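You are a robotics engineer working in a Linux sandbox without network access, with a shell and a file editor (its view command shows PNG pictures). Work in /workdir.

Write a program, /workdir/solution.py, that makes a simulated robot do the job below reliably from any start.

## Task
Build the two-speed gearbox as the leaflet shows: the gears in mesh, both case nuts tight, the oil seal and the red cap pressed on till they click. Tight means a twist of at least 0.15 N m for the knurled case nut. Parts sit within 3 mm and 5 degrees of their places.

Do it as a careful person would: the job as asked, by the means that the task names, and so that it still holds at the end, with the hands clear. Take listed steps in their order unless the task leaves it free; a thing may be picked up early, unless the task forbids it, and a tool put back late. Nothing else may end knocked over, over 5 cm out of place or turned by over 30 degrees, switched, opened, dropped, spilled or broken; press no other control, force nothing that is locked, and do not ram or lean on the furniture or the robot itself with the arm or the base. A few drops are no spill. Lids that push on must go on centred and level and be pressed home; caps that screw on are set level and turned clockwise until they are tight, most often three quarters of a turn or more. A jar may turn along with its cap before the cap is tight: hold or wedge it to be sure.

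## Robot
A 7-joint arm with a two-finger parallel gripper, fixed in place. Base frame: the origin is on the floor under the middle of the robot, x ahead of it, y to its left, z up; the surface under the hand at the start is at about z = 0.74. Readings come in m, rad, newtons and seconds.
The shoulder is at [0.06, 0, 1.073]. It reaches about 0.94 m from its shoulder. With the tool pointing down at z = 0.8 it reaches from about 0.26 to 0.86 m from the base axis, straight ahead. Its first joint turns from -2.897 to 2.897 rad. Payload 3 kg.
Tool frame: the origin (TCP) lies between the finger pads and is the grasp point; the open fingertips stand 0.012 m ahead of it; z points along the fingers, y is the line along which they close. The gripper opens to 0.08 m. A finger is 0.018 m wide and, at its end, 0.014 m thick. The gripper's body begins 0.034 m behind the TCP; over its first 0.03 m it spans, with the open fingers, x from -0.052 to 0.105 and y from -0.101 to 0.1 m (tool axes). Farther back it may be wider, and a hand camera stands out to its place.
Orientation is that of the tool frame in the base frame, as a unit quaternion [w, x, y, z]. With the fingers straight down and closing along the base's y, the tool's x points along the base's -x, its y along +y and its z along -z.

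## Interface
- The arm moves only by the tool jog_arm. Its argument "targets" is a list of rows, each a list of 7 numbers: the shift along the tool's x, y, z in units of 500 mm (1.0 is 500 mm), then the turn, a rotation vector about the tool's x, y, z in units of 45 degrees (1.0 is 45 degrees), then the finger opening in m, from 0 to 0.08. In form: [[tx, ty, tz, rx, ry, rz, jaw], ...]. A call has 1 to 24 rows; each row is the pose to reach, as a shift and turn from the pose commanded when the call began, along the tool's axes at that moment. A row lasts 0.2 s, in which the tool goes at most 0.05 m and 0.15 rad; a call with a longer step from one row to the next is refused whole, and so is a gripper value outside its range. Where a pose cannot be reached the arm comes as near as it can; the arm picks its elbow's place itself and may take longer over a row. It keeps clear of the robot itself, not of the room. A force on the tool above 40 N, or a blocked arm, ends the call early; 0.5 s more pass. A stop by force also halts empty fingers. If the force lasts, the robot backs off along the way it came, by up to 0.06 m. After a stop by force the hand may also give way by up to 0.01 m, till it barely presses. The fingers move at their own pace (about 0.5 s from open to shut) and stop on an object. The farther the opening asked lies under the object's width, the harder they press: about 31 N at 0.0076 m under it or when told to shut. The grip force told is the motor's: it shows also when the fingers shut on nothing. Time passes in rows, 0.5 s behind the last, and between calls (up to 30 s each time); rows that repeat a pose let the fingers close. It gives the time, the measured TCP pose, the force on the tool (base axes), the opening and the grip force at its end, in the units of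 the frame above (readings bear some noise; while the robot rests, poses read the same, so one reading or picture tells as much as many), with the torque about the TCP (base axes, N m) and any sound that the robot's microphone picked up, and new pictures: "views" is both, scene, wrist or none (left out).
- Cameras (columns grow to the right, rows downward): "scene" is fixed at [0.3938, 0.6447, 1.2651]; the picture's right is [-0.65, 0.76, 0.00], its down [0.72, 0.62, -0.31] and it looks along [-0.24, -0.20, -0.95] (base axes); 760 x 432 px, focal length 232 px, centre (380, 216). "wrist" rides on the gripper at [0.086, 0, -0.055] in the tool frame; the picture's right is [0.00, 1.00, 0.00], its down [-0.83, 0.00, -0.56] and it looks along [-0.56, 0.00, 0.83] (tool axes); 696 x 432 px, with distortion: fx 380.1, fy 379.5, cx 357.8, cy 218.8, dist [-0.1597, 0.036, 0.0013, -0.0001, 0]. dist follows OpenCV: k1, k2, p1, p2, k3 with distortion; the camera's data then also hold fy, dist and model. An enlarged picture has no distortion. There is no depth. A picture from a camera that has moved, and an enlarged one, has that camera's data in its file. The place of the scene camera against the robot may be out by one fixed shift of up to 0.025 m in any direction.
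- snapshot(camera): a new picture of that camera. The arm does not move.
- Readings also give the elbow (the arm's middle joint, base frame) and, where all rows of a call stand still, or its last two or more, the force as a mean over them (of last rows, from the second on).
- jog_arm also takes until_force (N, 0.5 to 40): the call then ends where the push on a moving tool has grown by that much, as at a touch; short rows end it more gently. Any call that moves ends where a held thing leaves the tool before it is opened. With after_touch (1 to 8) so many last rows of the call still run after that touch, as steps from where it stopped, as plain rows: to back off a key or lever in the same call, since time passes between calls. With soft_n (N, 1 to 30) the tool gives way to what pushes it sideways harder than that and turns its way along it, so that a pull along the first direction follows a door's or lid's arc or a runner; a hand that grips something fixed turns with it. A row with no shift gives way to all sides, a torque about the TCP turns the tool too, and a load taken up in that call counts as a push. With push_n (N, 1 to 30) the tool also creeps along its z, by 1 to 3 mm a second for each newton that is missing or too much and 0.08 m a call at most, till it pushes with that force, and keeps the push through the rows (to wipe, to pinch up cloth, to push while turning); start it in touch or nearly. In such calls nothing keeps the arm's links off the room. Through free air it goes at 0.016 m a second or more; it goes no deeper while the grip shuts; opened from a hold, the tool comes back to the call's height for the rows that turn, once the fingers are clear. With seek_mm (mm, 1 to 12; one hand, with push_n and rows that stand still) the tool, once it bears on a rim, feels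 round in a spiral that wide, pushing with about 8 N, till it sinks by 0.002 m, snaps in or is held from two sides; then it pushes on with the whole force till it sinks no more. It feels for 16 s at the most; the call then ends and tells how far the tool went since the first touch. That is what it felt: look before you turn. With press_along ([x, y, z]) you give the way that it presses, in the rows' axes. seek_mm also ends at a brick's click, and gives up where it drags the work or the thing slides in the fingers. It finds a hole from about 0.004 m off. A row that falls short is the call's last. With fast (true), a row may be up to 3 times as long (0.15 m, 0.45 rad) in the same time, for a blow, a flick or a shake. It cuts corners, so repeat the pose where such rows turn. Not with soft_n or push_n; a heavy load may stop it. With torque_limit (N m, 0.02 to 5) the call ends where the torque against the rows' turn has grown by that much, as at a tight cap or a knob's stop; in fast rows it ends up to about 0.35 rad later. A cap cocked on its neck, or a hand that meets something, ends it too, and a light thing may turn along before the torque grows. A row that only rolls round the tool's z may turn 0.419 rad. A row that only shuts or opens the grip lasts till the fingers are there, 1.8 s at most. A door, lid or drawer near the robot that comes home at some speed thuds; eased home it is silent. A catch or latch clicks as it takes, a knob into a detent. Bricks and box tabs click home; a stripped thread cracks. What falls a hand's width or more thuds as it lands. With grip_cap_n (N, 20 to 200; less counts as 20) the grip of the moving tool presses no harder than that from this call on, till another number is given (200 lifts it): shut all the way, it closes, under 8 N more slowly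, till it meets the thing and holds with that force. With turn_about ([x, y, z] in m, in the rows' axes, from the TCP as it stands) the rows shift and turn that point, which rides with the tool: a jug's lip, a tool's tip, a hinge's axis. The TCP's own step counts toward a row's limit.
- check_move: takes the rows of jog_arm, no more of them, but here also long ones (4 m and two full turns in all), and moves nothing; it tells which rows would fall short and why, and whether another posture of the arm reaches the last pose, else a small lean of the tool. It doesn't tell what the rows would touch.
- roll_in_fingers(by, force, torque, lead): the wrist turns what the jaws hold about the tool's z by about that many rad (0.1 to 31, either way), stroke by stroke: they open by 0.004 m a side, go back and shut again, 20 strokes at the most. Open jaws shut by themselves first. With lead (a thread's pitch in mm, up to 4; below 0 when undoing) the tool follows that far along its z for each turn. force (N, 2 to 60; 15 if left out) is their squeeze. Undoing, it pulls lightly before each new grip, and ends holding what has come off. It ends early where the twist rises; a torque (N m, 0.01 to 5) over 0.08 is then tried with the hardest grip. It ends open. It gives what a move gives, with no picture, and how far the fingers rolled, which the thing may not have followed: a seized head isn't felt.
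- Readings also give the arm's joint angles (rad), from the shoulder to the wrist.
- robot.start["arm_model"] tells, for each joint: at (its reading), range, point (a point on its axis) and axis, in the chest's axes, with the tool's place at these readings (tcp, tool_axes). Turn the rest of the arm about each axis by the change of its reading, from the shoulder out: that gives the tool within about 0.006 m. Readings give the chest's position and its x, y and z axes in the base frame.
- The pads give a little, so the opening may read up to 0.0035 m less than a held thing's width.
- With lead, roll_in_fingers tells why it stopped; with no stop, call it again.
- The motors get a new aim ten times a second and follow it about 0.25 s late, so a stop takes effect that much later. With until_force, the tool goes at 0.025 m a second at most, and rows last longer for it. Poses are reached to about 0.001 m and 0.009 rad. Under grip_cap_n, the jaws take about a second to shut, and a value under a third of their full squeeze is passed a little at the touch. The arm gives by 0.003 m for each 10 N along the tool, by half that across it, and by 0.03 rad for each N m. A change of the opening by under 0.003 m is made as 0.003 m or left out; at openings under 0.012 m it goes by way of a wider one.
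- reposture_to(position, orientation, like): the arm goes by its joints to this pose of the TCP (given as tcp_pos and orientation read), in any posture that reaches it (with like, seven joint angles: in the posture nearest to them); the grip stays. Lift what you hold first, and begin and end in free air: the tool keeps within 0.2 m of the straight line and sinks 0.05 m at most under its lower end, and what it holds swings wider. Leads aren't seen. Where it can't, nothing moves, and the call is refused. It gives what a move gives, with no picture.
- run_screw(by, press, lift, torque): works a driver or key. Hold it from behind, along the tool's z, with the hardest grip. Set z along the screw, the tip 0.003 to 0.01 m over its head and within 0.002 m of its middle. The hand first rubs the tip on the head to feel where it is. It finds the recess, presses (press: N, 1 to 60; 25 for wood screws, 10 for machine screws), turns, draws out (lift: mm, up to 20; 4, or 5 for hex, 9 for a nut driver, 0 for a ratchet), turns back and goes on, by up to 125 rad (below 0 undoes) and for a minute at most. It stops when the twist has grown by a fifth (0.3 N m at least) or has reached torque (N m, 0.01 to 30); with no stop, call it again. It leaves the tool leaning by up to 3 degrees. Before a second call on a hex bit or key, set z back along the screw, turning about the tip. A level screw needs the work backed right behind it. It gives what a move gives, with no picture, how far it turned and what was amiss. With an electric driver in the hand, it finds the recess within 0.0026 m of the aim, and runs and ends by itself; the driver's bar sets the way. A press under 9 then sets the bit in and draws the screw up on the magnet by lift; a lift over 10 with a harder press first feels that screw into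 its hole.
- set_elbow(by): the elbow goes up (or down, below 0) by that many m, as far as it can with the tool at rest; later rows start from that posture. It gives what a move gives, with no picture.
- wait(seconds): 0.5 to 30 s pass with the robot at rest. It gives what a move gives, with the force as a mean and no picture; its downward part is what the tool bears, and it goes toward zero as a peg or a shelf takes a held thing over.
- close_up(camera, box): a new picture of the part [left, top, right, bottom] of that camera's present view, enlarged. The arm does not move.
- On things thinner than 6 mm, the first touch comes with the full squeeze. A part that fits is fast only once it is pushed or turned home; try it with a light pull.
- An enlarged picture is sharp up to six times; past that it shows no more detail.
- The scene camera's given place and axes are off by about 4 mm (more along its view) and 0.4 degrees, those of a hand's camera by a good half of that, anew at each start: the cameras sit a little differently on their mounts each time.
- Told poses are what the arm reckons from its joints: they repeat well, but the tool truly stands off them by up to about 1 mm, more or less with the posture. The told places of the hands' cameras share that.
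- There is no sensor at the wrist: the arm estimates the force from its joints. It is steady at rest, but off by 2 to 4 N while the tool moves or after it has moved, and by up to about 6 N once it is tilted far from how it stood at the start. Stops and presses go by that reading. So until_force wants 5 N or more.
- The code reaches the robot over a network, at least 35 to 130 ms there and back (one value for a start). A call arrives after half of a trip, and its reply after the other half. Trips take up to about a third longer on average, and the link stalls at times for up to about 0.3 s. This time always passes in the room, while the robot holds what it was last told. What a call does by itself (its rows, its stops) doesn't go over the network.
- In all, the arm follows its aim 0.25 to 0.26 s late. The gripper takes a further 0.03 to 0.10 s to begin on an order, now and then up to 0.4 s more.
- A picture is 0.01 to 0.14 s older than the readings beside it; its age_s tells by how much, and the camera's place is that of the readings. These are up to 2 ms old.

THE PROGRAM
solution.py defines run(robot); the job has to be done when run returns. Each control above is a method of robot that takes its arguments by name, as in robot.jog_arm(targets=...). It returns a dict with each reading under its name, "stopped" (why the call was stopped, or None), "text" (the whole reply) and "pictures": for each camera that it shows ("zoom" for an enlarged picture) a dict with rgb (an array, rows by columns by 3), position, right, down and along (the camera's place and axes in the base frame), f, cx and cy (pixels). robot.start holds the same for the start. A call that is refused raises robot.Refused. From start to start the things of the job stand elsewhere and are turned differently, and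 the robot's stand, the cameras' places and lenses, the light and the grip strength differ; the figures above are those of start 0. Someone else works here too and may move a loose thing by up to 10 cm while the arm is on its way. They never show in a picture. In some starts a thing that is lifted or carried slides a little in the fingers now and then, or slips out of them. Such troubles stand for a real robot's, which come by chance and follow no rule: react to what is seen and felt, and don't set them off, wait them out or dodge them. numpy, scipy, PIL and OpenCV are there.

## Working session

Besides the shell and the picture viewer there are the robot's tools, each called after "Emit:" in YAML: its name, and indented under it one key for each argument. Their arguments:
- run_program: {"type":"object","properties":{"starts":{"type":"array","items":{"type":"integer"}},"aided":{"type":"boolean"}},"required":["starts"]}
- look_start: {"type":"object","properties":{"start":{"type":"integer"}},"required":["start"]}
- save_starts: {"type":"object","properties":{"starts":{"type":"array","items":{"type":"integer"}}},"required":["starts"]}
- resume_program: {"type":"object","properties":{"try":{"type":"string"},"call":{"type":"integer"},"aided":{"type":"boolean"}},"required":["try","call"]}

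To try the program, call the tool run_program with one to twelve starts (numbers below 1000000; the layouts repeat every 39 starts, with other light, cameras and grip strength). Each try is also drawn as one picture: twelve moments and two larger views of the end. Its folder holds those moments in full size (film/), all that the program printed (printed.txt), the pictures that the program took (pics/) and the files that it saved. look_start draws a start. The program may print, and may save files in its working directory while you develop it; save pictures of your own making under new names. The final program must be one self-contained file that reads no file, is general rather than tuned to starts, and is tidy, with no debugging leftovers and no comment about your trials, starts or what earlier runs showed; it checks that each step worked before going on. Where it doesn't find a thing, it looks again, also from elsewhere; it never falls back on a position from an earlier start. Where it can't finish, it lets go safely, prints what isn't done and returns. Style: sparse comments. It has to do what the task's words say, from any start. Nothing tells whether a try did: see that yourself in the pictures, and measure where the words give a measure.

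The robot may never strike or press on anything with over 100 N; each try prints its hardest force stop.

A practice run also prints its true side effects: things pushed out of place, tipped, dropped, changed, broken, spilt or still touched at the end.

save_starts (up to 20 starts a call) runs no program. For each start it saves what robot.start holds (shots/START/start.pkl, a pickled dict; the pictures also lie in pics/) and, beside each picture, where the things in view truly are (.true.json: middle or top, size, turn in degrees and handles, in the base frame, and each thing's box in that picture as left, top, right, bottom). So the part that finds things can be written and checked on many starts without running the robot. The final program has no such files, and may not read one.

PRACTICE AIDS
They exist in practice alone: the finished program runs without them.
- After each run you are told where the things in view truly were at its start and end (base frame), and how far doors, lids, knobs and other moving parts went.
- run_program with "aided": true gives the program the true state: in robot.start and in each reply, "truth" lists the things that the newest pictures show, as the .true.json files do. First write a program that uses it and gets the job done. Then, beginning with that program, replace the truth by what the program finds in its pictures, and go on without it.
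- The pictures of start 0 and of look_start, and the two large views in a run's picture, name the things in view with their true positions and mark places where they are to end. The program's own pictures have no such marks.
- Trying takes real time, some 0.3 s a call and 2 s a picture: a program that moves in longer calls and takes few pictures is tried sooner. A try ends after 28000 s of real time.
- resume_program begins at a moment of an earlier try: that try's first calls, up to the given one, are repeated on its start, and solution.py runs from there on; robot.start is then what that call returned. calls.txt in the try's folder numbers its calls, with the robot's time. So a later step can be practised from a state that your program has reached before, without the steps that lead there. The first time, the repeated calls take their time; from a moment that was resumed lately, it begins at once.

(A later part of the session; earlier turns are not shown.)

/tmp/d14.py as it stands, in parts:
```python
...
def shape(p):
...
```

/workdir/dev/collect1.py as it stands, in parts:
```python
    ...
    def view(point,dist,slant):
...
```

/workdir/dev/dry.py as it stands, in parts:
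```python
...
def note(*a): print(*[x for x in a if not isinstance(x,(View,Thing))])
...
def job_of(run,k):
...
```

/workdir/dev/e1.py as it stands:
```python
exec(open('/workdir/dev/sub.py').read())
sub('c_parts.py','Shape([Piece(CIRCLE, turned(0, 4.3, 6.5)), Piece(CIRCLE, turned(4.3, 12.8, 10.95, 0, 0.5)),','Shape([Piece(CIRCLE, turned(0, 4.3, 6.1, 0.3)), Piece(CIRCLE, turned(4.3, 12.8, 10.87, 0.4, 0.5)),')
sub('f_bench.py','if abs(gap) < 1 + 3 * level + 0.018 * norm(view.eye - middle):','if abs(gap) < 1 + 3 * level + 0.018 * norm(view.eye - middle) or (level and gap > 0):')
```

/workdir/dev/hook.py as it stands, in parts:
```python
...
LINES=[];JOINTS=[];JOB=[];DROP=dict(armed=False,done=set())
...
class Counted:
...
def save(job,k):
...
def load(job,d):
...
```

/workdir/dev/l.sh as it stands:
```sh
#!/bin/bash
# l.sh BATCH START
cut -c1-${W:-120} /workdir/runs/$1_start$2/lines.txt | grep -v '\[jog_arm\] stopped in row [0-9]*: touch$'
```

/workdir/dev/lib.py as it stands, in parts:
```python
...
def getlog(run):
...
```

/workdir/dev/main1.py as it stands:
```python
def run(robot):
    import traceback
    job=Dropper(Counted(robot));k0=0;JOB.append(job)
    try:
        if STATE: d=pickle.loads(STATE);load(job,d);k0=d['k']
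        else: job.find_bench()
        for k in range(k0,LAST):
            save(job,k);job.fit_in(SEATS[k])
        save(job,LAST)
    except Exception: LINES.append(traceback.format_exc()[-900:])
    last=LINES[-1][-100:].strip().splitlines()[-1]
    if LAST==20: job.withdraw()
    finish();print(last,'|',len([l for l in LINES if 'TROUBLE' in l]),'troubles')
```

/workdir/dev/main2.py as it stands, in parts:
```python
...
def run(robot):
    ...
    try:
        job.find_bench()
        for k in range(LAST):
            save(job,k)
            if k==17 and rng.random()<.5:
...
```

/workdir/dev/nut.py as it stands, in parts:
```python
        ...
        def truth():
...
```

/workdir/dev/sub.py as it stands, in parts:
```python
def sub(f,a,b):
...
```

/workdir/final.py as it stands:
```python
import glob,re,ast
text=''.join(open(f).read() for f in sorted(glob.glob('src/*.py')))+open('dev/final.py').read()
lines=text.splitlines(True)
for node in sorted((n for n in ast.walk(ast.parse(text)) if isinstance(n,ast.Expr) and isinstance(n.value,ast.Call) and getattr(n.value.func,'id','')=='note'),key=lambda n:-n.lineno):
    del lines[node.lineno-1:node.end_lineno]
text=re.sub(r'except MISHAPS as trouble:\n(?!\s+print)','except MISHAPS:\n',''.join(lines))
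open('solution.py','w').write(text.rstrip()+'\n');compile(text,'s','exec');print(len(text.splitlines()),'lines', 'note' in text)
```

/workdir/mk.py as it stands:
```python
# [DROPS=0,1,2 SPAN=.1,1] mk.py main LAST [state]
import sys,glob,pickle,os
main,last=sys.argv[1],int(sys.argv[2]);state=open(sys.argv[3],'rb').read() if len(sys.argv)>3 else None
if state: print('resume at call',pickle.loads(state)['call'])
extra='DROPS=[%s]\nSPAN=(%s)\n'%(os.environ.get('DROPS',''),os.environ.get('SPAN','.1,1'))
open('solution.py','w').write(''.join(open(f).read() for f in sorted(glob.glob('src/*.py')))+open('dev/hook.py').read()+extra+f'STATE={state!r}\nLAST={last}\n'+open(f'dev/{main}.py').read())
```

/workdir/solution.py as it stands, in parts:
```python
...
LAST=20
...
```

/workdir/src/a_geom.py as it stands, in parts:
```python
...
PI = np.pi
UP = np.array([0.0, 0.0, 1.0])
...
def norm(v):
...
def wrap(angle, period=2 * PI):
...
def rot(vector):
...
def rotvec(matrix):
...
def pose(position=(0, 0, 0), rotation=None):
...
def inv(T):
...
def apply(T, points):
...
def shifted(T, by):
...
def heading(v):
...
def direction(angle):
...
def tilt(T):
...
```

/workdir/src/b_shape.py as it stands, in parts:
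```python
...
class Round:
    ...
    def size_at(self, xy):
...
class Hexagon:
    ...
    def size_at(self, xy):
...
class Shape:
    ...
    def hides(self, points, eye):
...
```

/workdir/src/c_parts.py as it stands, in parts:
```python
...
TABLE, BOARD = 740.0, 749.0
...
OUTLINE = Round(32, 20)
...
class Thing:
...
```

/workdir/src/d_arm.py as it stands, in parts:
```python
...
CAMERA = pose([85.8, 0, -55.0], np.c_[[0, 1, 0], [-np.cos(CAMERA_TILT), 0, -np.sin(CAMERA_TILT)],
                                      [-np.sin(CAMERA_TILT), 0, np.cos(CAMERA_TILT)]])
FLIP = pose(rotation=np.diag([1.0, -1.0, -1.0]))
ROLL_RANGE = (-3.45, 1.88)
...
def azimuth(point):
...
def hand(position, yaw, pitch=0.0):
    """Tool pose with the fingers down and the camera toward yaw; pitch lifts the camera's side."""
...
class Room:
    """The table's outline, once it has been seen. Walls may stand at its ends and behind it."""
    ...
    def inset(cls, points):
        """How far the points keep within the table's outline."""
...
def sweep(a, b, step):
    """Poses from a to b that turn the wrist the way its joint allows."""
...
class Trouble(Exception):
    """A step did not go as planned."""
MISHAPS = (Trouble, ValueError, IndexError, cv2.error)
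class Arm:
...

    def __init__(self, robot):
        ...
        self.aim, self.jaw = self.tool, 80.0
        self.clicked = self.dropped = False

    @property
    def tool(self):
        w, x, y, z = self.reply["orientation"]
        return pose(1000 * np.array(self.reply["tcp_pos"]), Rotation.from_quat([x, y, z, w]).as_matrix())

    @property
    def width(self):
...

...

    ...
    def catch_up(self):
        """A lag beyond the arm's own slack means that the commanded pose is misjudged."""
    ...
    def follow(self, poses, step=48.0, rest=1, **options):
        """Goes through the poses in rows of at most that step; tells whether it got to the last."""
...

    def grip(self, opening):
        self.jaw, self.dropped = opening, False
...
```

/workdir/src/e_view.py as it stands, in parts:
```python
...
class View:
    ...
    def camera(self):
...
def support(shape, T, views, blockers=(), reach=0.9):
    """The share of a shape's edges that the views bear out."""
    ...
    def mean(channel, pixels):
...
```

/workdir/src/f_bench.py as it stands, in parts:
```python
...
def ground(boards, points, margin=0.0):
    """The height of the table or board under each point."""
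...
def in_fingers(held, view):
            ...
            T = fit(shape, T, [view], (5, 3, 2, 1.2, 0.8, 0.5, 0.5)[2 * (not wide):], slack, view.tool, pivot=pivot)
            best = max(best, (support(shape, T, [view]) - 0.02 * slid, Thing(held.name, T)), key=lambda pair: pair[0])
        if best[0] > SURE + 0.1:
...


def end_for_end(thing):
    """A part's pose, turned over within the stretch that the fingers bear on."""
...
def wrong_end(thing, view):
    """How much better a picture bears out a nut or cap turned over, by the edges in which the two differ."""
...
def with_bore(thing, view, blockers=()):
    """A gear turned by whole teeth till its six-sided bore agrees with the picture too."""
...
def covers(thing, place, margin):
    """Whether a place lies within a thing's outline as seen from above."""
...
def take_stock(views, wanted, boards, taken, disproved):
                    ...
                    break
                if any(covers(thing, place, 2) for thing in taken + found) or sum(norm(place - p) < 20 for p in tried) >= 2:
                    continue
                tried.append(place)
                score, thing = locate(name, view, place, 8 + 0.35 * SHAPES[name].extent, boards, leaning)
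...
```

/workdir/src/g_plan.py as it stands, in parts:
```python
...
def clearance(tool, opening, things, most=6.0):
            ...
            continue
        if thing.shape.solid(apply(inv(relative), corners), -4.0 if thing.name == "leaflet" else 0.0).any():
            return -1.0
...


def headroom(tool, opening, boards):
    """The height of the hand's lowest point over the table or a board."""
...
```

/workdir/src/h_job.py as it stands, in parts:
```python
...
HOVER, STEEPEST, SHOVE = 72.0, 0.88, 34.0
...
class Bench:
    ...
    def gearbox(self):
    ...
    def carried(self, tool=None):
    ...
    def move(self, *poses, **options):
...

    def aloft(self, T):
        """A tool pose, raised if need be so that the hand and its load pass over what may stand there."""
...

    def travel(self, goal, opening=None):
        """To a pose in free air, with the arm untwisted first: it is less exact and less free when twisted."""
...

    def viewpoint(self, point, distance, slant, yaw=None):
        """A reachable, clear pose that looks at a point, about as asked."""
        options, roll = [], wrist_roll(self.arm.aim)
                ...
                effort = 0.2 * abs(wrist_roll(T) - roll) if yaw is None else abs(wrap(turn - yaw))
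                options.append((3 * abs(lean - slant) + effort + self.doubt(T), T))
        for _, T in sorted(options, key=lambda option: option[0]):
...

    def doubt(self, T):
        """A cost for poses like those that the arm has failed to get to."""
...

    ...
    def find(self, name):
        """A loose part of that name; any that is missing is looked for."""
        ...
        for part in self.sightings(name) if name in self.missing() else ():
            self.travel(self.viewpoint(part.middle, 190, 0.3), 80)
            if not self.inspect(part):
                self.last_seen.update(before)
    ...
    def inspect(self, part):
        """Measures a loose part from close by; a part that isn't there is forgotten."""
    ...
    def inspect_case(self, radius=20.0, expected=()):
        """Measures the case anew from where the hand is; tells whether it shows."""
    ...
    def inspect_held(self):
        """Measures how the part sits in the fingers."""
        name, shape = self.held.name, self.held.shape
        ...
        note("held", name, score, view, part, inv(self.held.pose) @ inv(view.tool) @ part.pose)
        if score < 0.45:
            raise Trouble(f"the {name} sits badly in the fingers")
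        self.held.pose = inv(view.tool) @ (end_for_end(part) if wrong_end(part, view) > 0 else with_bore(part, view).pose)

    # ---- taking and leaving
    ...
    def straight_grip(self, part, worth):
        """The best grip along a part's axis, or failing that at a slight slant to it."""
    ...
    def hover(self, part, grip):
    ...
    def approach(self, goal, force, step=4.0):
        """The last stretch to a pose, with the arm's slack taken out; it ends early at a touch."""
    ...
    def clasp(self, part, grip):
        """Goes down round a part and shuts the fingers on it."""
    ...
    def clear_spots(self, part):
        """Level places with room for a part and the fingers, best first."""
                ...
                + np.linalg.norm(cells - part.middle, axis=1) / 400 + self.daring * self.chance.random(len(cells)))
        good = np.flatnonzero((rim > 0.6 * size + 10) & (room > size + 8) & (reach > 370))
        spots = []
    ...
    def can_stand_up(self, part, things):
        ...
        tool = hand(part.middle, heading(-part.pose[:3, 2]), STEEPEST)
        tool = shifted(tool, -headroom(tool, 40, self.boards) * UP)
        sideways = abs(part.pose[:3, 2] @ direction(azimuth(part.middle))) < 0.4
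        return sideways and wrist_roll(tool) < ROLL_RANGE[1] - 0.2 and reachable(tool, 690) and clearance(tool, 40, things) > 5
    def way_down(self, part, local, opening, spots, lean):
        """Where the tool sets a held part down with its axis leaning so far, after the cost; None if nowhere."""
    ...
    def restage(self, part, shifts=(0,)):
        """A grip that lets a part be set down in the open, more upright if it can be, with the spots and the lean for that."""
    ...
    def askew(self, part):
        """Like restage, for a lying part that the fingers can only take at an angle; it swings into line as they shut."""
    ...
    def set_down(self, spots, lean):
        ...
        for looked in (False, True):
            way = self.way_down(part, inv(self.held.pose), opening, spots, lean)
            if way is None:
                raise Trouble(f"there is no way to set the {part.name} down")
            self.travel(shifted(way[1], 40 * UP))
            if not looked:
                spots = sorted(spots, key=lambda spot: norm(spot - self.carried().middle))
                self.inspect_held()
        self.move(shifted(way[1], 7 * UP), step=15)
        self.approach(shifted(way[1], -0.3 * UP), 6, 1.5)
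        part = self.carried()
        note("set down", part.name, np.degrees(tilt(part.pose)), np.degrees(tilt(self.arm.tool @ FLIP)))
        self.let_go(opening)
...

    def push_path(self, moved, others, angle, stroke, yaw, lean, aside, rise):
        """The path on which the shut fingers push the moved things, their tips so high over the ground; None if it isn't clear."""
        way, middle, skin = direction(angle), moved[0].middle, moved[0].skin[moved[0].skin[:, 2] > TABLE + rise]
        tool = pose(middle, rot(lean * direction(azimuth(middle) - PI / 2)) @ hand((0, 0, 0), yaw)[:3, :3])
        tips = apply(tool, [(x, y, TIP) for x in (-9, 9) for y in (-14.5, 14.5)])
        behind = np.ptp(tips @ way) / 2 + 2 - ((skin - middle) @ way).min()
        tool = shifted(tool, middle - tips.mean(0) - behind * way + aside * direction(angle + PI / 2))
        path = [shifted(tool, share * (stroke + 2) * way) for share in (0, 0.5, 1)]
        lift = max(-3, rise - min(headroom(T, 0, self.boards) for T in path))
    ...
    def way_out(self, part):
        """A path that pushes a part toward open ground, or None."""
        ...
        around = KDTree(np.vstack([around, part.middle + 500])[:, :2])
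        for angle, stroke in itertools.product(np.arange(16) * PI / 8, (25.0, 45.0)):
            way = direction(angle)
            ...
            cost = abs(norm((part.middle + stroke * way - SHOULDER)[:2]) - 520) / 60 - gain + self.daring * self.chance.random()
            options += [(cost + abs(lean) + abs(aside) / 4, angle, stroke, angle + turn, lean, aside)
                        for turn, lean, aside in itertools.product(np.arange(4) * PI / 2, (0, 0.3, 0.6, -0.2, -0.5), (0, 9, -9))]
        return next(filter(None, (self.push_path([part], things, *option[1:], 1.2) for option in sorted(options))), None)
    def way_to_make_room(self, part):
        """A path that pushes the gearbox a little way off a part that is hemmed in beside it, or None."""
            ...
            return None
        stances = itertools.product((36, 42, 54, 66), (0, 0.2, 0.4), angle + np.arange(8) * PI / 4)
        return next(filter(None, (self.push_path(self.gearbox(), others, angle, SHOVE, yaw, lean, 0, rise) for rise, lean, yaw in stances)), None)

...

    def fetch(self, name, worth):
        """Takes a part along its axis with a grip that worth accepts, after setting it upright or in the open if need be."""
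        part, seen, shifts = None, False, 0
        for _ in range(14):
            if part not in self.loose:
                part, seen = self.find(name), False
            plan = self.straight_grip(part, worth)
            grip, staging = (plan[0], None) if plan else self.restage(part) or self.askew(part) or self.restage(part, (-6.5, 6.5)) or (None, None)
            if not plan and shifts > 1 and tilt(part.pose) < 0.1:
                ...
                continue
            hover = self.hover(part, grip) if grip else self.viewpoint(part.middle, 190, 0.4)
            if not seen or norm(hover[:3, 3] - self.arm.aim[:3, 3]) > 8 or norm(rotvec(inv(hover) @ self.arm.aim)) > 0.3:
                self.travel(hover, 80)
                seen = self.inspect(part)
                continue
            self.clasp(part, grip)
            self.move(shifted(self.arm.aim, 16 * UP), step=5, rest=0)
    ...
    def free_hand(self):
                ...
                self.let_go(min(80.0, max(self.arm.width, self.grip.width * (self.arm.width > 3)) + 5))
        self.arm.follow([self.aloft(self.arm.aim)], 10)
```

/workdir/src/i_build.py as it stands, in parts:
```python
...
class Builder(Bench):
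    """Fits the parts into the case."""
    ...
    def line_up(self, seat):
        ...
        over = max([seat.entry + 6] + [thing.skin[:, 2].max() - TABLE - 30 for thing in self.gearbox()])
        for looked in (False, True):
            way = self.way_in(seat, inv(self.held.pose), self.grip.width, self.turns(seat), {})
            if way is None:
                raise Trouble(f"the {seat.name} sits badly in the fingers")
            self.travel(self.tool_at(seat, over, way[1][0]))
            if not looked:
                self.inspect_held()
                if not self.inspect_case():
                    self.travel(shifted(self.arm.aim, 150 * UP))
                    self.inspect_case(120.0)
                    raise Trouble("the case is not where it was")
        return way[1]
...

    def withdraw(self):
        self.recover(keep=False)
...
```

```bash
cd /workdir && cat > dev/e2.py <<'E'
exec(open('/workdir/dev/sub.py').read())
sub('g_plan.py','''-4.0 if thing.name == "leaflet" else 0.0).any():''','''-4.0 if thing.name == "leaflet" else 1.0 * ("board" in thing.name)).any():''')
sub('h_job.py','''        tool = shifted(tool, -headroom(tool, 40, self.boards) * UP)
        sideways''','''        tool = shifted(tool, (1 - headroom(tool, 40, self.boards)) * UP)
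        sideways''')
# posture
sub('d_arm.py','''        self.clicked = self.dropped = False

''','''        self.clicked = self.dropped = False
        self.home = self.tool, self.joints

''')
sub('d_arm.py','''    @property
    def width(self):''','''    @property
    def joints(self):
        return [float(angle) for angle in self.reply["joint angles"]]

    @property
    def width(self):''')
s=open('src/d_arm.py').read();a=s.index('    @property\n    def twisted');b=s.index('    def grip(self')
s=s[:a]+'''    def reposture(self, goal, like):
        x, y, z, w = Rotation.from_matrix(goal[:3, :3]).as_quat()
        with contextlib.suppress(self.robot.Refused):
            self.reply = self.robot.reposture_to(position=list(goal[:3, 3] / 1000), orientation=[w, x, y, z], like=like)
            self.aim = self.tool if self.reply["stopped"] else goal
            self.dropped |= "left the tool" in self.reply["text"]
            self.catch_up()
        note("untwist", np.round(like, 2), np.round(self.joints, 2), self.lag)

    @property
    def twisted(self):
        return abs(self.joints[2]) > 1.3

    def untwist(self):
        """Turns the upper arm back about its own length; while it stands upright, the tool hardly moves."""
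        self.reposture(self.aim, [float(wrap(self.joints[0] + self.joints[2])), 0.0, 0.0, *self.joints[3:]])

    @property
    def cramped(self):
        """Whether the wrist has flipped over or stands near a stop."""
        twist, bend, roll = self.joints[4:]
        return abs(twist) > 1.6 or bend < -0.4 or not ROLL_RANGE[0] - 0.1 < roll < ROLL_RANGE[1] + 0.1

    def unwind(self):
        """Goes straight up, then by the joints back to the first posture."""
        high = shifted(self.aim, max(0.0, TABLE + 270 - self.aim[2, 3]) * UP)
        if not self.follow([high], 25) and not self.reply["stopped"]:
            self.reposture(high, self.joints)
        if self.tool[2, 3] > TABLE + 200:
            self.reposture(*self.home)

'''+s[b:]
open('src/d_arm.py','w').write(s)
sub('h_job.py','''        self.arm.follow([self.aloft(self.arm.aim)], 10)
''','''        self.arm.follow([self.aloft(self.arm.aim)], 10)
        if self.arm.cramped:
            self.arm.unwind()
''')
# views past the gearbox
sub('h_job.py','''    def viewpoint(self, point, distance, slant, yaw=None):
        """A reachable, clear pose that looks at a point, about as asked."""''','''    def viewpoint(self, point, distance, slant, yaw=None, part=None):
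        """A reachable, clear pose that looks at a point about as asked, and past the case at the part if there is one."""''')
sub('h_job.py','''                options.append((3 * abs(lean - slant) + effort + self.doubt(T), T))''','''                options.append((3 * abs(lean - slant) + effort + self.doubt(T) + (8 * self.hidden(part, T) if part else 0), T))''')
sub('h_job.py','''    def doubt(self, T):''','''    def hidden(self, part, tool):
        """The share of a part that the case hides from the camera."""
        into = inv(self.case.pose)
        return self.case.shape.hides(apply(into @ part.pose, part.shape.filling[:30]), (into @ tool @ CAMERA)[:3, 3]).mean()

    def doubt(self, T):''')
sub('h_job.py','''            self.travel(self.viewpoint(part.middle, 190, 0.3), 80)
            if not self.inspect(part):''','''            self.travel(self.viewpoint(part.middle, 190, 0.3, part=part), 80)
            if not self.inspect(part):''')
sub('h_job.py','''            hover = self.hover(part, grip) if grip else self.viewpoint(part.middle, 190, 0.4)
            if not seen or norm(hover[:3, 3] - self.arm.aim[:3, 3]) > 8 or norm(rotvec(inv(hover) @ self.arm.aim)) > 0.3:
                self.travel(hover, 80)
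                seen = self.inspect(part)
                continue
            self.clasp(part, grip)''','''            hover = grip and self.hover(part, grip)
            blind = grip is None or self.hidden(part, hover) > 0.25
            if not seen or not (blind or self.is_near(hover, 8)):
                self.travel(self.viewpoint(part.middle, 190, 0.4, part=part) if blind else hover, 80)
                seen = self.inspect(part)
                continue
            if blind:
                self.travel(hover, 80)
            self.clasp(part, grip)''')
sub('h_job.py','''    def aloft(self, T):''','''    def is_near(self, T, distance):
        return norm(T[:3, 3] - self.arm.aim[:3, 3]) < distance and norm(rotvec(inv(T) @ self.arm.aim)) < 0.3

    def aloft(self, T):''')
# held parts
sub('f_bench.py','''            best = max(best, (support(shape, T, [view]) - 0.02 * slid, Thing(held.name, T)), key=lambda pair: pair[0])''',
'''            moved = norm(apply(T, shape.middle) - apply(view.tool, held.middle))
            best = max(best, (support(shape, T, [view]) - 0.02 * slid - 0.004 * moved * (not wide), Thing(held.name, T)), key=lambda pair: pair[0])''')
sub('h_job.py','''        """Measures how the part sits in the fingers."""''','''        """Measures how the part sits in the fingers; tells whether it shows well enough for that."""''')
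sub('h_job.py','''        if score < 0.45:
            raise Trouble(f"the {name} sits badly in the fingers")
        self.held.pose = inv(view.tool) @ (end_for_end(part) if wrong_end(part, view) > 0 else with_bore(part, view).pose)
''','''        if score < (0.38 if "shaft" in name else 0.43):
            return False
        self.held.pose = inv(view.tool) @ (end_for_end(part) if wrong_end(part, view) > 0 else with_bore(part, view).pose)
        return True
''')
sub('i_build.py','''                self.inspect_held()
                if not self.inspect_case():''','''                if not self.inspect_held():
                    raise Trouble(f"the {seat.name} is not to be made out in the fingers")
                if not self.inspect_case():''')
sub('h_job.py','''        for looked in (False, True):
            way = self.way_down(part, inv(self.held.pose), opening, spots, lean)
            if way is None:
                raise Trouble(f"there is no way to set the {part.name} down")
            self.travel(shifted(way[1], 40 * UP))
            if not looked:
                spots = sorted(spots, key=lambda spot: norm(spot - self.carried().middle))
                self.inspect_held()
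        self.move(shifted(way[1], 7 * UP), step=15)
        self.approach(shifted(way[1], -0.3 * UP), 6, 1.5)
''','''        way = self.way_down(part, inv(self.held.pose), opening, spots, lean)
        if way is None:
            raise Trouble(f"there is no way to set the {part.name} down")
        self.travel(shifted(way[1], 40 * UP))
        spots = sorted(spots, key=lambda spot: norm(spot - self.carried().middle))
        if self.inspect_held() and (exact := self.way_down(part, inv(self.held.pose), opening, spots, lean)):
            way = exact
            self.travel(shifted(way[1], 40 * UP))
            self.move(shifted(way[1], 7 * UP), step=15)
        self.approach(shifted(way[1], -0.3 * UP), 6, 1.5)
''')
# pushing
sub('h_job.py','''        behind = np.ptp(tips @ way) / 2 + 2 - ((skin - middle) @ way).min()
        tool = shifted(tool, middle - tips.mean(0) - behind * way + aside * direction(angle + PI / 2))
''','''        skin = skin[np.abs((skin - middle) @ across - aside) < np.ptp(tips @ across) / 2]
        if not len(skin):
            return None
        behind = np.ptp(tips @ way) / 2 + 2 - ((skin - middle) @ way).min()
        tool = shifted(tool, middle - tips.mean(0) - behind * way + aside * across)
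''')
sub('h_job.py','''        way, middle, skin = direction(angle), moved[0].middle, moved[0].skin[moved[0].skin[:, 2] > TABLE + rise]
''','''        way, across = direction(angle), direction(angle + PI / 2)
        middle, skin = moved[0].middle, moved[0].skin[moved[0].skin[:, 2] > TABLE + rise]
''')
sub('f_bench.py','''                if any(covers(thing, place, 2) for thing in taken + found) or sum(norm(place - p) < 20 for p in tried) >= 2:
                    continue
''','''                if Room.inset(place) < -5 or sum(norm(place - p) < 20 for p in tried) >= 2:
                    continue
                if any(covers(thing, place, 2) for thing in taken + found):
                    continue
''')
E
python3 dev/e2.py && python3 dev/lint.py; python3 dev/t_down.py | sed -n 12,20p
cat > dev/t_seal.py <<'E'
exec(open('/workdir/dev/dry.py').read())
job=job_of('038_start4',17);L=getlog('038_start4');seal=next(t for t in job.loose if t.name=='seal')
for i in (184,186,188,190,193,195,208):
    seal.pose=L[i]['pose'].copy();t=time.time()
    plan=job.restage(seal) or job.askew(seal) or job.restage(seal,(-6.5,6.5))
    print(i,plan and (round(np.degrees(tilt(seal.pose@plan[0].local@FLIP))),round(job.hidden(seal,job.hover(seal,plan[0])),2),plan[1][1]),round(time.time()-t,1))
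t=time.time();T=job.viewpoint(seal.middle,190,.4,part=seal);print(job.hidden(seal,T),time.time()-t)
E
python3 dev/t_seal.py
```

```text
no attr NORMALS 129
unused run
1.7707963267948965 2.856012865480729 7.2500176429748535
2120
20
(-0.0, 30.0, -0.0, 0.0) 0 [ -0.  -44.2  -0.  -91.9]
(-3.0, 30.0, -0.0, 1.0) 5 [  0.09 -66.6   -0.09 -86.5 ]
(-5.0, 30.0, -0.0, 2.0) 10 [  0.17 -88.5   -0.17 -80.4 ]
(-8.0, 29.0, -1.0, 2.0) 15 [   0.26 -109.6    -0.26  -73.6 ]
(-10.0, 28.0, -1.0, 3.0) 20 [   0.34 -129.8    -0.34  -66.2 ]
(-13.0, 27.0, -1.0, 3.0) 25 [   0.42 -148.9    -0.42  -58.2 ]
184 (13, np.float64(0.0), 0.0) 5.1
186 None 5.9
188 None 5.2
190 None 7.1
193 None 3.5
195 None 3.5
208 None 3.6
0.0 0.22781634330749512
```

```bash
cd /workdir && sed -i "s/job=job_of('038_start4',17);/job=job_of('038_start4',17);job.case=job_of('038_start4',18).case;/" dev/t_seal.py && cat >> dev/t_seal.py <<'E'
print(apply(inv(job.case.pose),seal.middle),[apply(inv(b.pose),seal.middle) for b in job.boards])
print(job.way_out(seal) is not None, job.way_to_make_room(seal) is not None)
E
python3 dev/t_seal.py; W=110 dev/l.sh 038 4 | sed -n '/^944 /,/^1000 /p' | grep -v case# | head -20
```

```text
184 (13, np.float64(0.0), 0.0) 5.3
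186 None 5.9
188 None 5.3
190 None 7.6
193 None 3.5
195 None 3.6
208 None 3.5
0.0 0.22106599807739258
[91.82 25.96  3.45] [array([365.77,  54.45,   5.73]), array([-160.15,   59.24,    4.17])]
False False
944 inspect#210 seal 0.78 [694.2 188.7 744. ] tilt 0
944 TROUBLE there is no grip on the seal
948 inspect#211 seal 0.79 [694.1 188.7 744. ] tilt 0
948 TROUBLE there is no grip on the seal
952 inspect#212 seal 0.78 [694.2 188.7 744. ] tilt 0
952 TROUBLE there is no grip on the seal
956 inspect#213 seal 0.79 [694.1 188.7 744. ] tilt 0
956 TROUBLE there is no grip on the seal
FAILED the seal is not fitted
958 ==== state 18 sprocket t=1924 cpu=552
961 fitted#215 main shaft 0.66 -19.77 0.28 30.20 | 0.3 -1.0 162.6
963 inspect#216 sprocket 0.02 [784.9 -48.5 753. ] tilt 0
965 spot 1 1 [('sprocket', 0)] missing 0
967 inspect#217 sprocket 0.68 [700.  -35.4 753. ] tilt 0
969 inspect#218 sprocket 0.60 [700.2 -35.5 753. ] tilt 0
972 gripped sprocket 52.40 51.60 32.10
975   [jog_arm] EMULATED in row 12 of 15: the held thing left the tool | EMULATED in row 12 of 15: the held th
975 TROUBLE EMULATED in row 12 of 15: the held thing left the tool
983 fitted#220 main shaft 0.66 -19.63 0.17 30.13 | 0.1 -0.8 163.0
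985 spot 1 1 [('sprocket', 0)] missing 0
```

```bash
cd /workdir && python3 - <<'E'
import pickle,glob,numpy as np
np.set_printoptions(precision=0,suppress=True)
exec(open('dev/dry.py').read())
for run in sorted(glob.glob('runs/03[5-8]_start*')):
    try: d=pickle.load(open(run+'/state00.pkl','rb'))
    except Exception: continue
    s=int(run.split('start')[1]);tr=truth(s);o=[]
    for n,T in d['loose']:
        m=Thing(n,T).middle;dist=min(norm(1000*np.array(t['centre'][:2])-m[:2]) for t in tr) if n else 0
        c=apply(inv(d['case'][1]),m)
        if dist>8: o.append((n,round(dist),np.round(c[:2]).tolist(),round(np.degrees(tilt(T)))))
    print(run[5:],len(d['loose']),o)
E
```

```text
035_start17 20 [('nut', 65, [-153.0, 72.0], 0), ('nut', 61, [-206.0, -166.0], 0), ('seal', 131, [342.0, 93.0], 0), ('cap', 69, [303.0, 17.0], 0), ('dowel', 99, [-169.0, -177.0], 0), ('gasket', 17, [-391.0, -115.0], 2)]
035_start18 20 [('pinion', 96, [-392.0, -174.0], 0), ('nut', 62, [132.0, -73.0], 0), ('nut', 42, [242.0, 30.0], 0), ('cap', 101, [-66.0, -160.0], 180), ('seal', 74, [-264.0, 114.0], 43)]
035_start2 20 [('nut', 59, [-203.0, 58.0], 0), ('nut', 71, [-222.0, -193.0], 0), ('seal', 43, [330.0, -87.0], 0), ('cap', 44, [423.0, -106.0], 40), ('sprocket', 185, [235.0, -201.0], 16), ('gasket', 18, [-369.0, -69.0], 3)]
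035_start28 20 [('washer', 45, [318.0, -51.0], 0), ('nut', 59, [-116.0, 117.0], 0), ('nut', 54, [-188.0, 69.0], 0), ('seal', 82, [383.0, 40.0], 0), ('cap', 60, [299.0, 0.0], 0), ('gasket', 17, [-392.0, -88.0], 5)]
035_start7 20 [('nut', 62, [235.0, -122.0], 0), ('nut', 56, [160.0, -43.0], 0), ('seal', 71, [-360.0, -184.0], 0), ('cap', 75, [-235.0, -24.0], 0), ('spacer', 128, [-420.0, 59.0], 28), ('gasket', 15, [349.0, 17.0], 7)]
035_start9 20 [('nut', 87, [-195.0, -50.0], 0), ('seal', 92, [207.0, -35.0], 0), ('cap', 50, [321.0, 22.0], 0), ('dowel', 63, [-197.0, -3.0], 0), ('dowel', 43, [-181.0, -103.0], 0), ('gasket', 18, [-309.0, -176.0], 3)]
036_start17 20 [('nut', 65, [-153.0, 72.0], 0), ('nut', 61, [-206.0, -165.0], 0), ('seal', 131, [342.0, 93.0], 0), ('cap', 69, [303.0, 16.0], 0), ('dowel', 99, [-169.0, -176.0], 0), ('gasket', 17, [-391.0, -114.0], 3)]
036_start18 20 [('pinion', 96, [-392.0, -174.0], 0), ('nut', 62, [132.0, -73.0], 0), ('nut', 42, [242.0, 30.0], 0), ('cap', 101, [-66.0, -159.0], 180), ('seal', 74, [-264.0, 114.0], 43)]
036_start2 20 [('nut', 59, [-203.0, 59.0], 0), ('nut', 72, [-222.0, -193.0], 0), ('seal', 43, [330.0, -88.0], 0), ('cap', 44, [423.0, -107.0], 41), ('sprocket', 185, [235.0, -201.0], 15), ('gasket', 18, [-369.0, -69.0], 3)]
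036_start28 20 [('washer', 45, [318.0, -50.0], 0), ('nut', 59, [-115.0, 117.0], 0), ('nut', 54, [-188.0, 69.0], 0), ('seal', 82, [384.0, 41.0], 0), ('cap', 60, [299.0, 1.0], 0)]
036_start7 20 [('nut', 62, [235.0, -123.0], 0), ('nut', 56, [160.0, -43.0], 0), ('seal', 71, [-360.0, -184.0], 0), ('cap', 75, [-235.0, -23.0], 0), ('spacer', 128, [-420.0, 59.0], 28), ('gasket', 16, [349.0, 17.0], 9)]
036_start9 20 [('nut', 87, [-195.0, -50.0], 0), ('seal', 92, [207.0, -35.0], 0), ('cap', 50, [322.0, 22.0], 0), ('dowel', 63, [-197.0, -3.0], 0), ('dowel', 43, [-181.0, -103.0], 0), ('gasket', 16, [-311.0, -176.0], 2)]
037_start11 20 [('nut', 86, [-179.0, -62.0], 0), ('seal', 78, [390.0, -154.0], 0), ('cap', 64, [312.0, -47.0], 0), ('dowel', 74, [-250.0, 54.0], 0), ('dowel', 72, [-217.0, -12.0], 0), ('gasket', 13, [-413.0, -54.0], 0)]
037_start14 20 [('washer', 61, [-163.0, -307.0], 0), ('seal', 150, [-103.0, -108.0], 0), ('cap', 70, [-252.0, -284.0], 0), ('nut', 50, [-127.0, 142.0], 42), ('nut', 120, [140.0, 149.0], 39), ('gasket', 12, [-41.0, 369.0], 0)]
037_start15 20 [('sprocket', 63, [231.0, 69.0], 0), ('nut', 54, [-157.0, -85.0], 0), ('nut', 51, [-297.0, -52.0], 0), ('seal', 76, [367.0, 105.0], 0), ('cap', 125, [244.0, 133.0], 0), ('gasket', 19, [-351.0, -207.0], 9)]
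037_start20 20 [('nut', 37, [-209.0, 84.0], 0), ('nut', 65, [-141.0, -126.0], 0), ('cap', 71, [424.0, -130.0], 0), ('dowel', 69, [-364.0, -106.0], 0), ('seal', 92, [108.0, 77.0], 36), ('gasket', 17, [-336.0, -183.0], 4)]
037_start28 20 [('washer', 45, [318.0, -50.0], 0), ('nut', 59, [-115.0, 117.0], 0), ('nut', 54, [-188.0, 69.0], 0), ('seal', 82, [384.0, 41.0], 0), ('cap', 60, [299.0, 0.0], 0)]
037_start7 20 [('nut', 62, [234.0, -123.0], 0), ('nut', 56, [159.0, -44.0], 0), ('seal', 72, [-360.0, -183.0], 0), ('cap', 75, [-235.0, -23.0], 0), ('spacer', 128, [-420.0, 60.0], 27), ('gasket', 16, [349.0, 17.0], 9)]
038_start12 20 [('seal', 85, [194.0, -92.0], 0), ('cap', 111, [127.0, -163.0], 0), ('dowel', 76, [-257.0, -41.0], 0), ('dowel', 75, [-108.0, -174.0], 0), ('nut', 105, [-279.0, -239.0], 41), ('gasket', 11, [-329.0, -153.0], 6)]
038_start24 20 [('sprocket', 140, [205.0, 25.0], 0), ('nut', 64, [-163.0, 104.0], 0), ('nut', 50, [-186.0, 37.0], 0), ('seal', 81, [89.0, -146.0], 0), ('cap', 74, [408.0, 17.0], 0), ('gasket', 17, [-340.0, -78.0], 2)]
038_start26 20 [('nut', 86, [45.0, 141.0], 0), ('nut', 79, [147.0, 263.0], 0), ('seal', 127, [191.0, -397.0], 0), ('cap', 66, [177.0, -234.0], 0), ('dowel', 29, [-49.0, 164.0], 0), ('gasket', 15, [-61.0, 339.0], 2)]
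038_start37 20 [('sprocket', 93, [17.0, -180.0], 0), ('nut', 95, [84.0, 270.0], 0), ('seal', 71, [-107.0, -204.0], 0), ('cap', 61, [-185.0, -160.0], 0), ('nut', 99, [-115.0, 462.0], 92)]
038_start4 20 [('nut', 46, [-122.0, -46.0], 0), ('nut', 161, [-155.0, 110.0], 0), ('seal', 120, [111.0, 47.0], 36), ('cap', 82, [109.0, -118.0], 166), ('sprocket', 62, [347.0, -92.0], 12), ('gasket', 12, [-314.0, -115.0], 0)]
```

```bash
cd /workdir && cat > dev/e3.py <<'E'
exec(open('/workdir/dev/sub.py').read())
sub('h_job.py','def push_path(self, moved, others, angle, stroke, yaw, lean, aside, rise):','def push_path(self, moved, others, angle, stroke, yaw, toward, lean, aside, rise):')
sub('h_job.py','rot(lean * direction(azimuth(middle) - PI / 2)) @ hand','rot(lean * direction(toward + PI / 2)) @ hand')
sub('h_job.py','''            options += [(cost + abs(lean) + abs(aside) / 4, angle, stroke, angle + turn, lean, aside)
                        for turn, lean, aside in itertools.product(np.arange(4) * PI / 2, (0, 0.3, 0.6, -0.2, -0.5), (0, 9, -9))]''',
'''            options += [(cost + abs(lean) + abs(aside) / 4, angle, stroke, angle + turn, toward, lean, aside)
                        for turn, (toward, lean), aside in itertools.product(np.arange(4) * PI / 2, leans, (0, 9, -9))]''')
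sub('h_job.py','''        for angle, stroke in itertools.product(np.arange(16) * PI / 8, (25.0, 45.0)):''','''        leans = [(azimuth(part.middle), lean) for lean in (0, -0.3, -0.6, 0.2, 0.5)]
        leans += [(heading(part.middle - self.case.middle), lean) for lean in (0.3, 0.55)]
        for angle, stroke in itertools.product(np.arange(16) * PI / 8, (25.0, 45.0)):''')
sub('h_job.py','''        stances = itertools.product((36, 42, 54, 66), (0, 0.2, 0.4), angle + np.arange(8) * PI / 4)
        return next(filter(None, (self.push_path(self.gearbox(), others, angle, SHOVE, yaw, lean, 0, rise) for rise, lean, yaw in stances)), None)''',
'''        stances = itertools.product((36, 42, 54, 66), (0, 0.2, 0.4), (azimuth(part.middle), angle), angle + np.arange(8) * PI / 4)
        paths = (self.push_path(self.gearbox(), others, angle, SHOVE, yaw, toward, -lean, 0, rise) for rise, lean, toward, yaw in stances)
        return next(filter(None, paths), None)''')
sub('h_job.py','''    def fetch(self, name, worth):
        """Takes a part along its axis with a grip that worth accepts, after setting it upright or in the open if need be."""
        part, seen, shifts = None, False, 0
        for _ in range(14):
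            if part not in self.loose:
                part, seen = self.find(name), False
            plan = self.straight_grip(part, worth)
''','''    def from_case(self, points):
        """How far the points lie outside the case's wall."""
        return OUTLINE.size_at(apply(inv(self.case.pose), points)[..., :2]) - 32

    def hemmed(self, part):
        """Whether the gearbox, as it grows, may keep the hand from a part."""
        return self.from_case(part.middle) < (115 if 0.1 < tilt(part.pose) else 60) and part.shape.radius < 50

    def fetch(self, name, worth=None, part=None):
        """Takes a part along its axis with a grip that worth accepts, after setting it upright or in the open if need be.
        Without worth, the part is only moved away from the case."""
        seen, shifts = False, 0
        for _ in range(14):
            if part not in self.loose:
                part, seen = self.find(name), False
            if not worth and not self.hemmed(part):
                return
            plan = worth and self.straight_grip(part, worth)
''')
sub('h_job.py','''(room > size + 8) & (reach > 370))''','''(room > size + 8) & (reach > 370) & (self.from_case(cells) > 70))''')
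sub('i_build.py','''    def withdraw(self):''','''    def make_room(self):
        """Moves the parts that lie close to the case into the open while it is still empty."""
        for part in [part for part in self.loose if self.hemmed(part) for _ in range(2)]:
            try:
                if part in self.loose:
                    self.fetch(part.name, part=part)
            except MISHAPS as trouble:
                note("TROUBLE in make_room", trouble)
                self.recover(keep=False)

    def withdraw(self):''')
sub('dev/final.py','''        job.find_bench()
''','''        job.find_bench()
        job.make_room()
''')
sub('dev/main1.py','''        else: job.find_bench()
''','''        else:
            job.find_bench();save(job,0);LINES.append('hemmed %s'%[(t.name,round(job.from_case(t.middle)),round(np.degrees(tilt(t.pose)))) for t in job.loose if job.hemmed(t)])
            if LAST: job.make_room()
''')
sub('dev/main2.py','''        job.find_bench()
''','''        job.find_bench();job.make_room()
''')
E
python3 dev/e3.py; grep -n "def size_at" -A6 src/b_shape.py | head -30; python3 dev/lint.py; python3 dev/t_seal.py | tail -2
cat > dev/t_hem.py <<'E'
exec(open('/workdir/dev/dry.py').read())
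done=set()
for run in sorted(glob.glob('/workdir/runs/03[5-8]_start*'))[::-1]:
    run=run.split('/')[-1]
    if run[4:] in done: continue
    try: job=job_of(run,0)
    except Exception: continue
    done.add(run[4:])
    for t in job.loose:
        if job.hemmed(t):
            t0=time.time();plan=job.restage(t) or job.askew(t)
            print(run,t.name,round(job.from_case(t.middle)),round(np.degrees(tilt(t.pose))),plan and (round(plan[0].cost,1),round(plan[1][1],2),len(plan[1][0]),job.from_case(np.array(plan[1][0][:4])).round()),round(time.time()-t0))
E
python3 dev/t_hem.py
```

```text
9:    def size_at(self, xy):
10-        return np.linalg.norm(np.maximum(np.abs(xy) - self.half, 0), axis=-1)
11-
12-    def outline(self, size):
13-        quarter = np.linspace(0, PI / 2, 10)
14-        signs = ((1, 1), (-1, 1), (-1, -1), (1, -1))
15-        return np.vstack([self.half * s + size * np.c_[np.cos(quarter + k * PI / 2), np.sin(quarter + k * PI / 2)]
--
34:    def size_at(self, xy):
35-        return np.abs(xy @ self.NORMALS.T).max(-1)
36-
37-    def outline(self, size):
38-        return np.array([direction(k * PI / 3)[:2] * size / np.cos(PI / 6) for k in range(6)])
39-
40-    def uprights(self, size, eye):
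--
52:    def size_at(self, xy):
53-        off = np.abs(wrap(np.arctan2(xy[..., 1], xy[..., 0]) - self.first, 2 * PI / self.count))
54-        return np.linalg.norm(xy, axis=-1) + np.interp(off, self.angle, self.depth)
55-
56-    def outline(self, size):
57-        angles = (np.r_[-self.angle[::-1], self.angle] + self.first + np.arange(self.count)[:, None] * 2 * PI / self.count).ravel()
58-        radii = np.tile(size - np.r_[self.depth[::-1], self.depth], self.count)
no attr NORMALS 129
unused run
[91.82 25.96  3.45] [array([365.77,  54.45,   5.73]), array([-160.15,   59.24,    4.17])]
False True
038_start4 seal 51 36 (np.float64(1.9), 0.0, 10, array([106., 208., 231., 207.])) 3
038_start4 cap 93 166 (np.float64(1.9), 1.77, 10, array([208., 231., 125., 207.])) 11
037_start7 bearing 71 37 (np.float64(2.0), 0.0, 10, array([189., 239., 126., 151.])) 3
037_start20 seal 63 36 (np.float64(1.8), 0.0, 10, array([290., 193.,  95., 225.])) 2
036_start9 nut 48 90 (np.float64(1.7), 1.57, 10, array([195., 129., 199., 191.])) 5
036_start2 dowel 46 0 (np.float64(0.7), 0.0, 10, array([148., 112., 175., 138.])) 1
036_start2 bearing 90 37 (np.float64(1.7), 0.0, 10, array([139., 161., 211., 134.])) 2
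036_start2 pinion 96 28 (np.float64(1.2), 0.0, 10, array([139., 161., 211.,  98.])) 1
036_start18 cap 111 180 (np.float64(1.4), 3.14, 10, array([ 91., 185., 214.,  85.])) 11
036_start17 large gear 100 7 (np.float64(1.4), 0.0, 10, array([147., 335., 170., 229.])) 1
036_start17 spacer 41 90 (np.float64(3.9), np.float64(0.2), 10, array([174., 315., 112., 170.])) 4
```

```bash
cd /workdir && cat > dev/t_flip.py <<'E'
exec(open('/workdir/dev/dry.py').read())
rng=np.random.default_rng(int(sys.argv[1]))
for run,k in [('036_start18',0),('038_start4',16),('037_start14',15),('037_start7',15),('038_start26',15),('037_start15',15),('038_start12',15),('037_start11',15)][int(sys.argv[1])::2]:
    job=job_of(run,k)
    for name in('cap','nut'):
        t=next(t for t in job.loose if t.name==name);old=t.pose;o=[]
        for n in range(2):
            m=t.middle if n==0 else job.clear_spots(t)[rng.integers(3)]
            t.pose=pose((*m[:2],ground(job.boards,m)+t.shape.height),FLIP);t0=time.time();plan=job.restage(t)
            o.append(plan and (round(float(plan[1][1]),2),round(float(plan[0].cost),1),round(time.time()-t0)))
        t.pose=old;print(run,name,o,flush=True)
E
(python3 dev/t_flip.py 0 & python3 dev/t_flip.py 1; wait)
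```

```text
038_start4 cap [(1.77, 2.1, 6), (1.77, 1.8, 10)]
036_start18 cap [(3.14, 1.8, 11), (1.77, 3.9, 7)]
038_start4 nut [(1.77, 2.9, 13), (1.77, 2.8, 9)]
036_start18 nut [(1.77, 3.1, 14), (1.77, 3.1, 8)]
037_start14 cap [(1.77, 3.2, 5), (1.77, 3.1, 6)]
037_start7 cap [(1.77, 1.8, 7), (1.77, 2.1, 10)]
037_start14 nut [(1.77, 4.0, 3), (1.77, 2.8, 6)]
037_start7 nut [(1.77, 3.1, 8), (1.77, 2.8, 6)]
038_start26 cap [(1.77, 3.9, 3), (1.77, 3.1, 8)]
037_start15 cap [(1.77, 2.0, 2), (1.77, 1.8, 6)]
038_start26 nut [(1.77, 4.1, 12), (1.77, 2.8, 8)]
037_start15 nut [(1.77, 3.1, 12), (1.77, 2.8, 6)]
038_start12 cap [(1.77, 3.4, 8), (1.77, 3.4, 7)]
037_start11 cap [(1.77, 3.4, 5), (1.77, 3.2, 7)]
038_start12 nut [(1.77, 3.0, 5), (1.77, 3.0, 6)]
037_start11 nut [(1.77, 3.3, 11), (1.77, 2.8, 6)]
```

```bash
cd /workdir && cat > dev/main3.py <<'E'
def run(robot):
    job=Builder(Counted(robot));JOB.append(job);np.set_printoptions(precision=2,suppress=True)
    goal=pose((576,156,884),Rotation.from_quat([.042,.963,.234,.123]).as_matrix())
    job.wanted=[]
    job.arm.reposture(goal,[.14,.639,-.171,2.039,-1.827,-.57,2.06]);print(job.arm.cramped,job.arm.tool[:3,3])
    job.arm.follow([hand((500,300,900),PI+1)]);print(job.arm.cramped,job.arm.tool[:3,3],np.array(job.arm.joints))
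    job.free_hand();print(job.arm.cramped,job.arm.tool[:3,3],job.arm.reply['time_s'])
    print(job.arm.follow([hand((500,300,950),PI+1)]),job.arm.lag)
    print('\n'.join(l[:170] for l in LINES))
E
python3 mk.py main3 0
```

```text
(no output)
```

Emit:
run_program:
  starts: [37]

```text
start 37: the program ran to its end; ended at 10 s after 5 calls; force stops 0; side effects: none; picture: runs/039_start37/film.png
truly, at the start (base frame, m): gearbox case middle [0.633, 0.335, 0.787], turned 60.0 degrees; ball bearing middle [0.292, 0.389, 0.752], turned -83.0 degrees; ball bearing middle [0.449, 0.405, 0.754], turned -168.0 degrees; long main shaft middle [0.38, 0.472, 0.791], turned -38.0 degrees; short lay shaft middle [0.425, 0.347, 0.768], turned 24.0 degrees; large gear middle [0.572, 0.115, 0.753], turned -76.0 degrees; small pinion middle [0.626, 0.062, 0.753], turned 143.0 degrees; black selector ring middle [0.757, -0.097, 0.755], turned 147.0 degrees; bronze spacer middle [0.87, 0.2, 0.755], turned -47.0 degrees; large brass gear middle [0.692, 0.171, 0.753], turned -45.0 degrees; small brass gear middle [0.862, 0.114, 0.753], turned -35.0 degrees; thrust washer middle [0.812, 0.051, 0.758], turned -45.0 degrees; brass dowel middle [0.356, 0.405, 0.76], turned -19.0 degrees; brass dowel middle [0.462, 0.336, 0.751], turned 108.0 degrees; green case gasket middle [0.265, 0.514, 0.758], turned -38.0 degrees; gearbox cover middle [0.385, 0.647, 0.773], turned 147.0 degrees
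truly, at the end (base frame, m): gearbox case middle [0.633, 0.335, 0.787], turned 60.0 degrees; ball bearing middle [0.292, 0.389, 0.752], turned -83.0 degrees; ball bearing middle [0.449, 0.405, 0.754], turned -168.0 degrees; long main shaft middle [0.38, 0.472, 0.791], turned -38.0 degrees; short lay shaft middle [0.425, 0.347, 0.768], turned 24.0 degrees; large gear middle [0.572, 0.115, 0.753], turned -76.0 degrees; black selector ring middle [0.757, -0.097, 0.755], turned 147.0 degrees; bronze spacer middle [0.87, 0.2, 0.755], turned -47.0 degrees; large brass gear middle [0.692, 0.171, 0.753], turned -45.0 degrees; small brass gear middle [0.862, 0.114, 0.753], turned -35.0 degrees; thrust washer middle [0.812, 0.051, 0.758], turned -45.0 degrees; brass dowel middle [0.356, 0.405, 0.76], turned -19.0 degrees; brass dowel middle [0.462, 0.336, 0.751], turned 108.0 degrees; green case gasket middle [0.265, 0.514, 0.758], turned -38.0 degrees; gearbox cover middle [0.385, 0.647, 0.773], turned 147.0 degrees; chain sprocket middle [0.797, 0.258, 0.753], turned -177.0 degrees
False [576.  156.  883.9]
False [499.3 299.9 900.6] [-0.68  0.79  1.33  2.21 -0.97  0.98  0.24]
False [499.5 299.6 900.5] 8.5
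True [0.8 0.4 0.1]
1 untwist [ 0.14  0.64 -0.17  2.04 -1.83 -0.57  2.06] [-1.09  0.78  1.14  2.4  -1.01  0.23  0.9 ] [0.  0.  0.1]
```

```bash
cd /workdir && python3 - <<'E'
import numpy as np
j=np.load('runs/038_start37/joints.npy');r=j[(j[:,0]>=914)&(j[:,0]<=926)]
r=r[np.isin(r[:,0],(914,916,922,923,925,926))]
open('dev/main3.py','w').write('''WAY=%r
def run(robot):
    job=Builder(Counted(robot));JOB.append(job);np.set_printoptions(precision=2,suppress=True);job.wanted=[]
    for r in WAY:
        goal=pose(1000*np.array(r[8:11])+70*UP,Rotation.from_quat(r[12:15]+r[11:12]).as_matrix())
        ok=job.arm.follow(sweep(job.arm.aim,goal,30));print(ok,job.arm.cramped,np.array(job.arm.joints))
    job.arm.follow([hand((500,300,900),PI+1)]);print(job.arm.cramped,job.arm.tool[:3,3],np.array(job.arm.joints))
    job.free_hand();print(job.arm.cramped,job.arm.tool[:3,3],job.arm.reply['time_s'])
    print(job.arm.follow(sweep(job.arm.aim,hand((500,300,950),PI+1),30)),job.arm.lag)
    print('\\n'.join(l[:150] for l in LINES))
'''%np.round(r,4).tolist())
E
python3 mk.py main3 0
```

```text
(no output)
```

Emit:
run_program:
  starts: [37]

```text
start 37: the program ran to its end; ended at 24 s after 10 calls; force stops 0; side effects: none; picture: runs/040_start37/film.png
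truly, at the start (base frame, m): gearbox case middle [0.633, 0.335, 0.787], turned 60.0 degrees; ball bearing middle [0.292, 0.389, 0.752], turned -83.0 degrees; ball bearing middle [0.449, 0.405, 0.754], turned -168.0 degrees; long main shaft middle [0.38, 0.472, 0.791], turned -38.0 degrees; short lay shaft middle [0.425, 0.347, 0.768], turned 24.0 degrees; large gear middle [0.572, 0.115, 0.753], turned -76.0 degrees; small pinion middle [0.626, 0.062, 0.753], turned 143.0 degrees; black selector ring middle [0.757, -0.097, 0.755], turned 147.0 degrees; bronze spacer middle [0.87, 0.2, 0.755], turned -47.0 degrees; large brass gear middle [0.692, 0.171, 0.753], turned -45.0 degrees; small brass gear middle [0.862, 0.114, 0.753], turned -35.0 degrees; thrust washer middle [0.812, 0.051, 0.758], turned -45.0 degrees; brass dowel middle [0.356, 0.405, 0.76], turned -19.0 degrees; brass dowel middle [0.462, 0.336, 0.751], turned 108.0 degrees; green case gasket middle [0.265, 0.514, 0.758], turned -38.0 degrees; gearbox cover middle [0.385, 0.647, 0.773], turned 147.0 degrees
truly, at the end (base frame, m): gearbox case middle [0.633, 0.335, 0.787], turned 60.0 degrees; ball bearing middle [0.292, 0.389, 0.752], turned -83.0 degrees; ball bearing middle [0.449, 0.405, 0.754], turned -168.0 degrees; long main shaft middle [0.38, 0.472, 0.791], turned -38.0 degrees; short lay shaft middle [0.425, 0.347, 0.768], turned 24.0 degrees; large gear middle [0.572, 0.115, 0.753], turned -76.0 degrees; black selector ring middle [0.757, -0.097, 0.755], turned 147.0 degrees; bronze spacer middle [0.87, 0.2, 0.755], turned -47.0 degrees; large brass gear middle [0.692, 0.171, 0.753], turned -45.0 degrees; small brass gear middle [0.862, 0.114, 0.753], turned -35.0 degrees; thrust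 washer middle [0.812, 0.051, 0.758], turned -45.0 degrees; brass dowel middle [0.356, 0.405, 0.76], turned -19.0 degrees; brass dowel middle [0.462, 0.336, 0.751], turned 108.0 degrees; green case gasket middle [0.265, 0.514, 0.758], turned -38.0 degrees; gearbox cover middle [0.385, 0.647, 0.773], turned 147.0 degrees; chain sprocket middle [0.797, 0.258, 0.753], turned -177.0 degrees
True False [ 0.79  0.25 -0.09  2.33 -0.3   0.44  0.98]
True False [ 1.12  0.26 -0.38  2.36 -0.98  0.41  1.9 ]
True False [ 1.3   0.26 -0.07  2.33 -1.07  0.95 -0.44]
True False [ 1.31  0.3  -0.04  2.3  -1.07  1.   -0.65]
True False [-0.84  0.46  1.    2.52 -0.62  0.03  0.5 ]
True False [-1.01  0.6   1.13  2.47 -0.5   0.13  0.53]
False [499.9 300.4 899.7] [-0.57  0.56  1.18  2.24 -0.73  0.82  0.1 ]
False [499.9 300.2 899.7] 22.5
True [ 0.4 -0.5  0.6]
```

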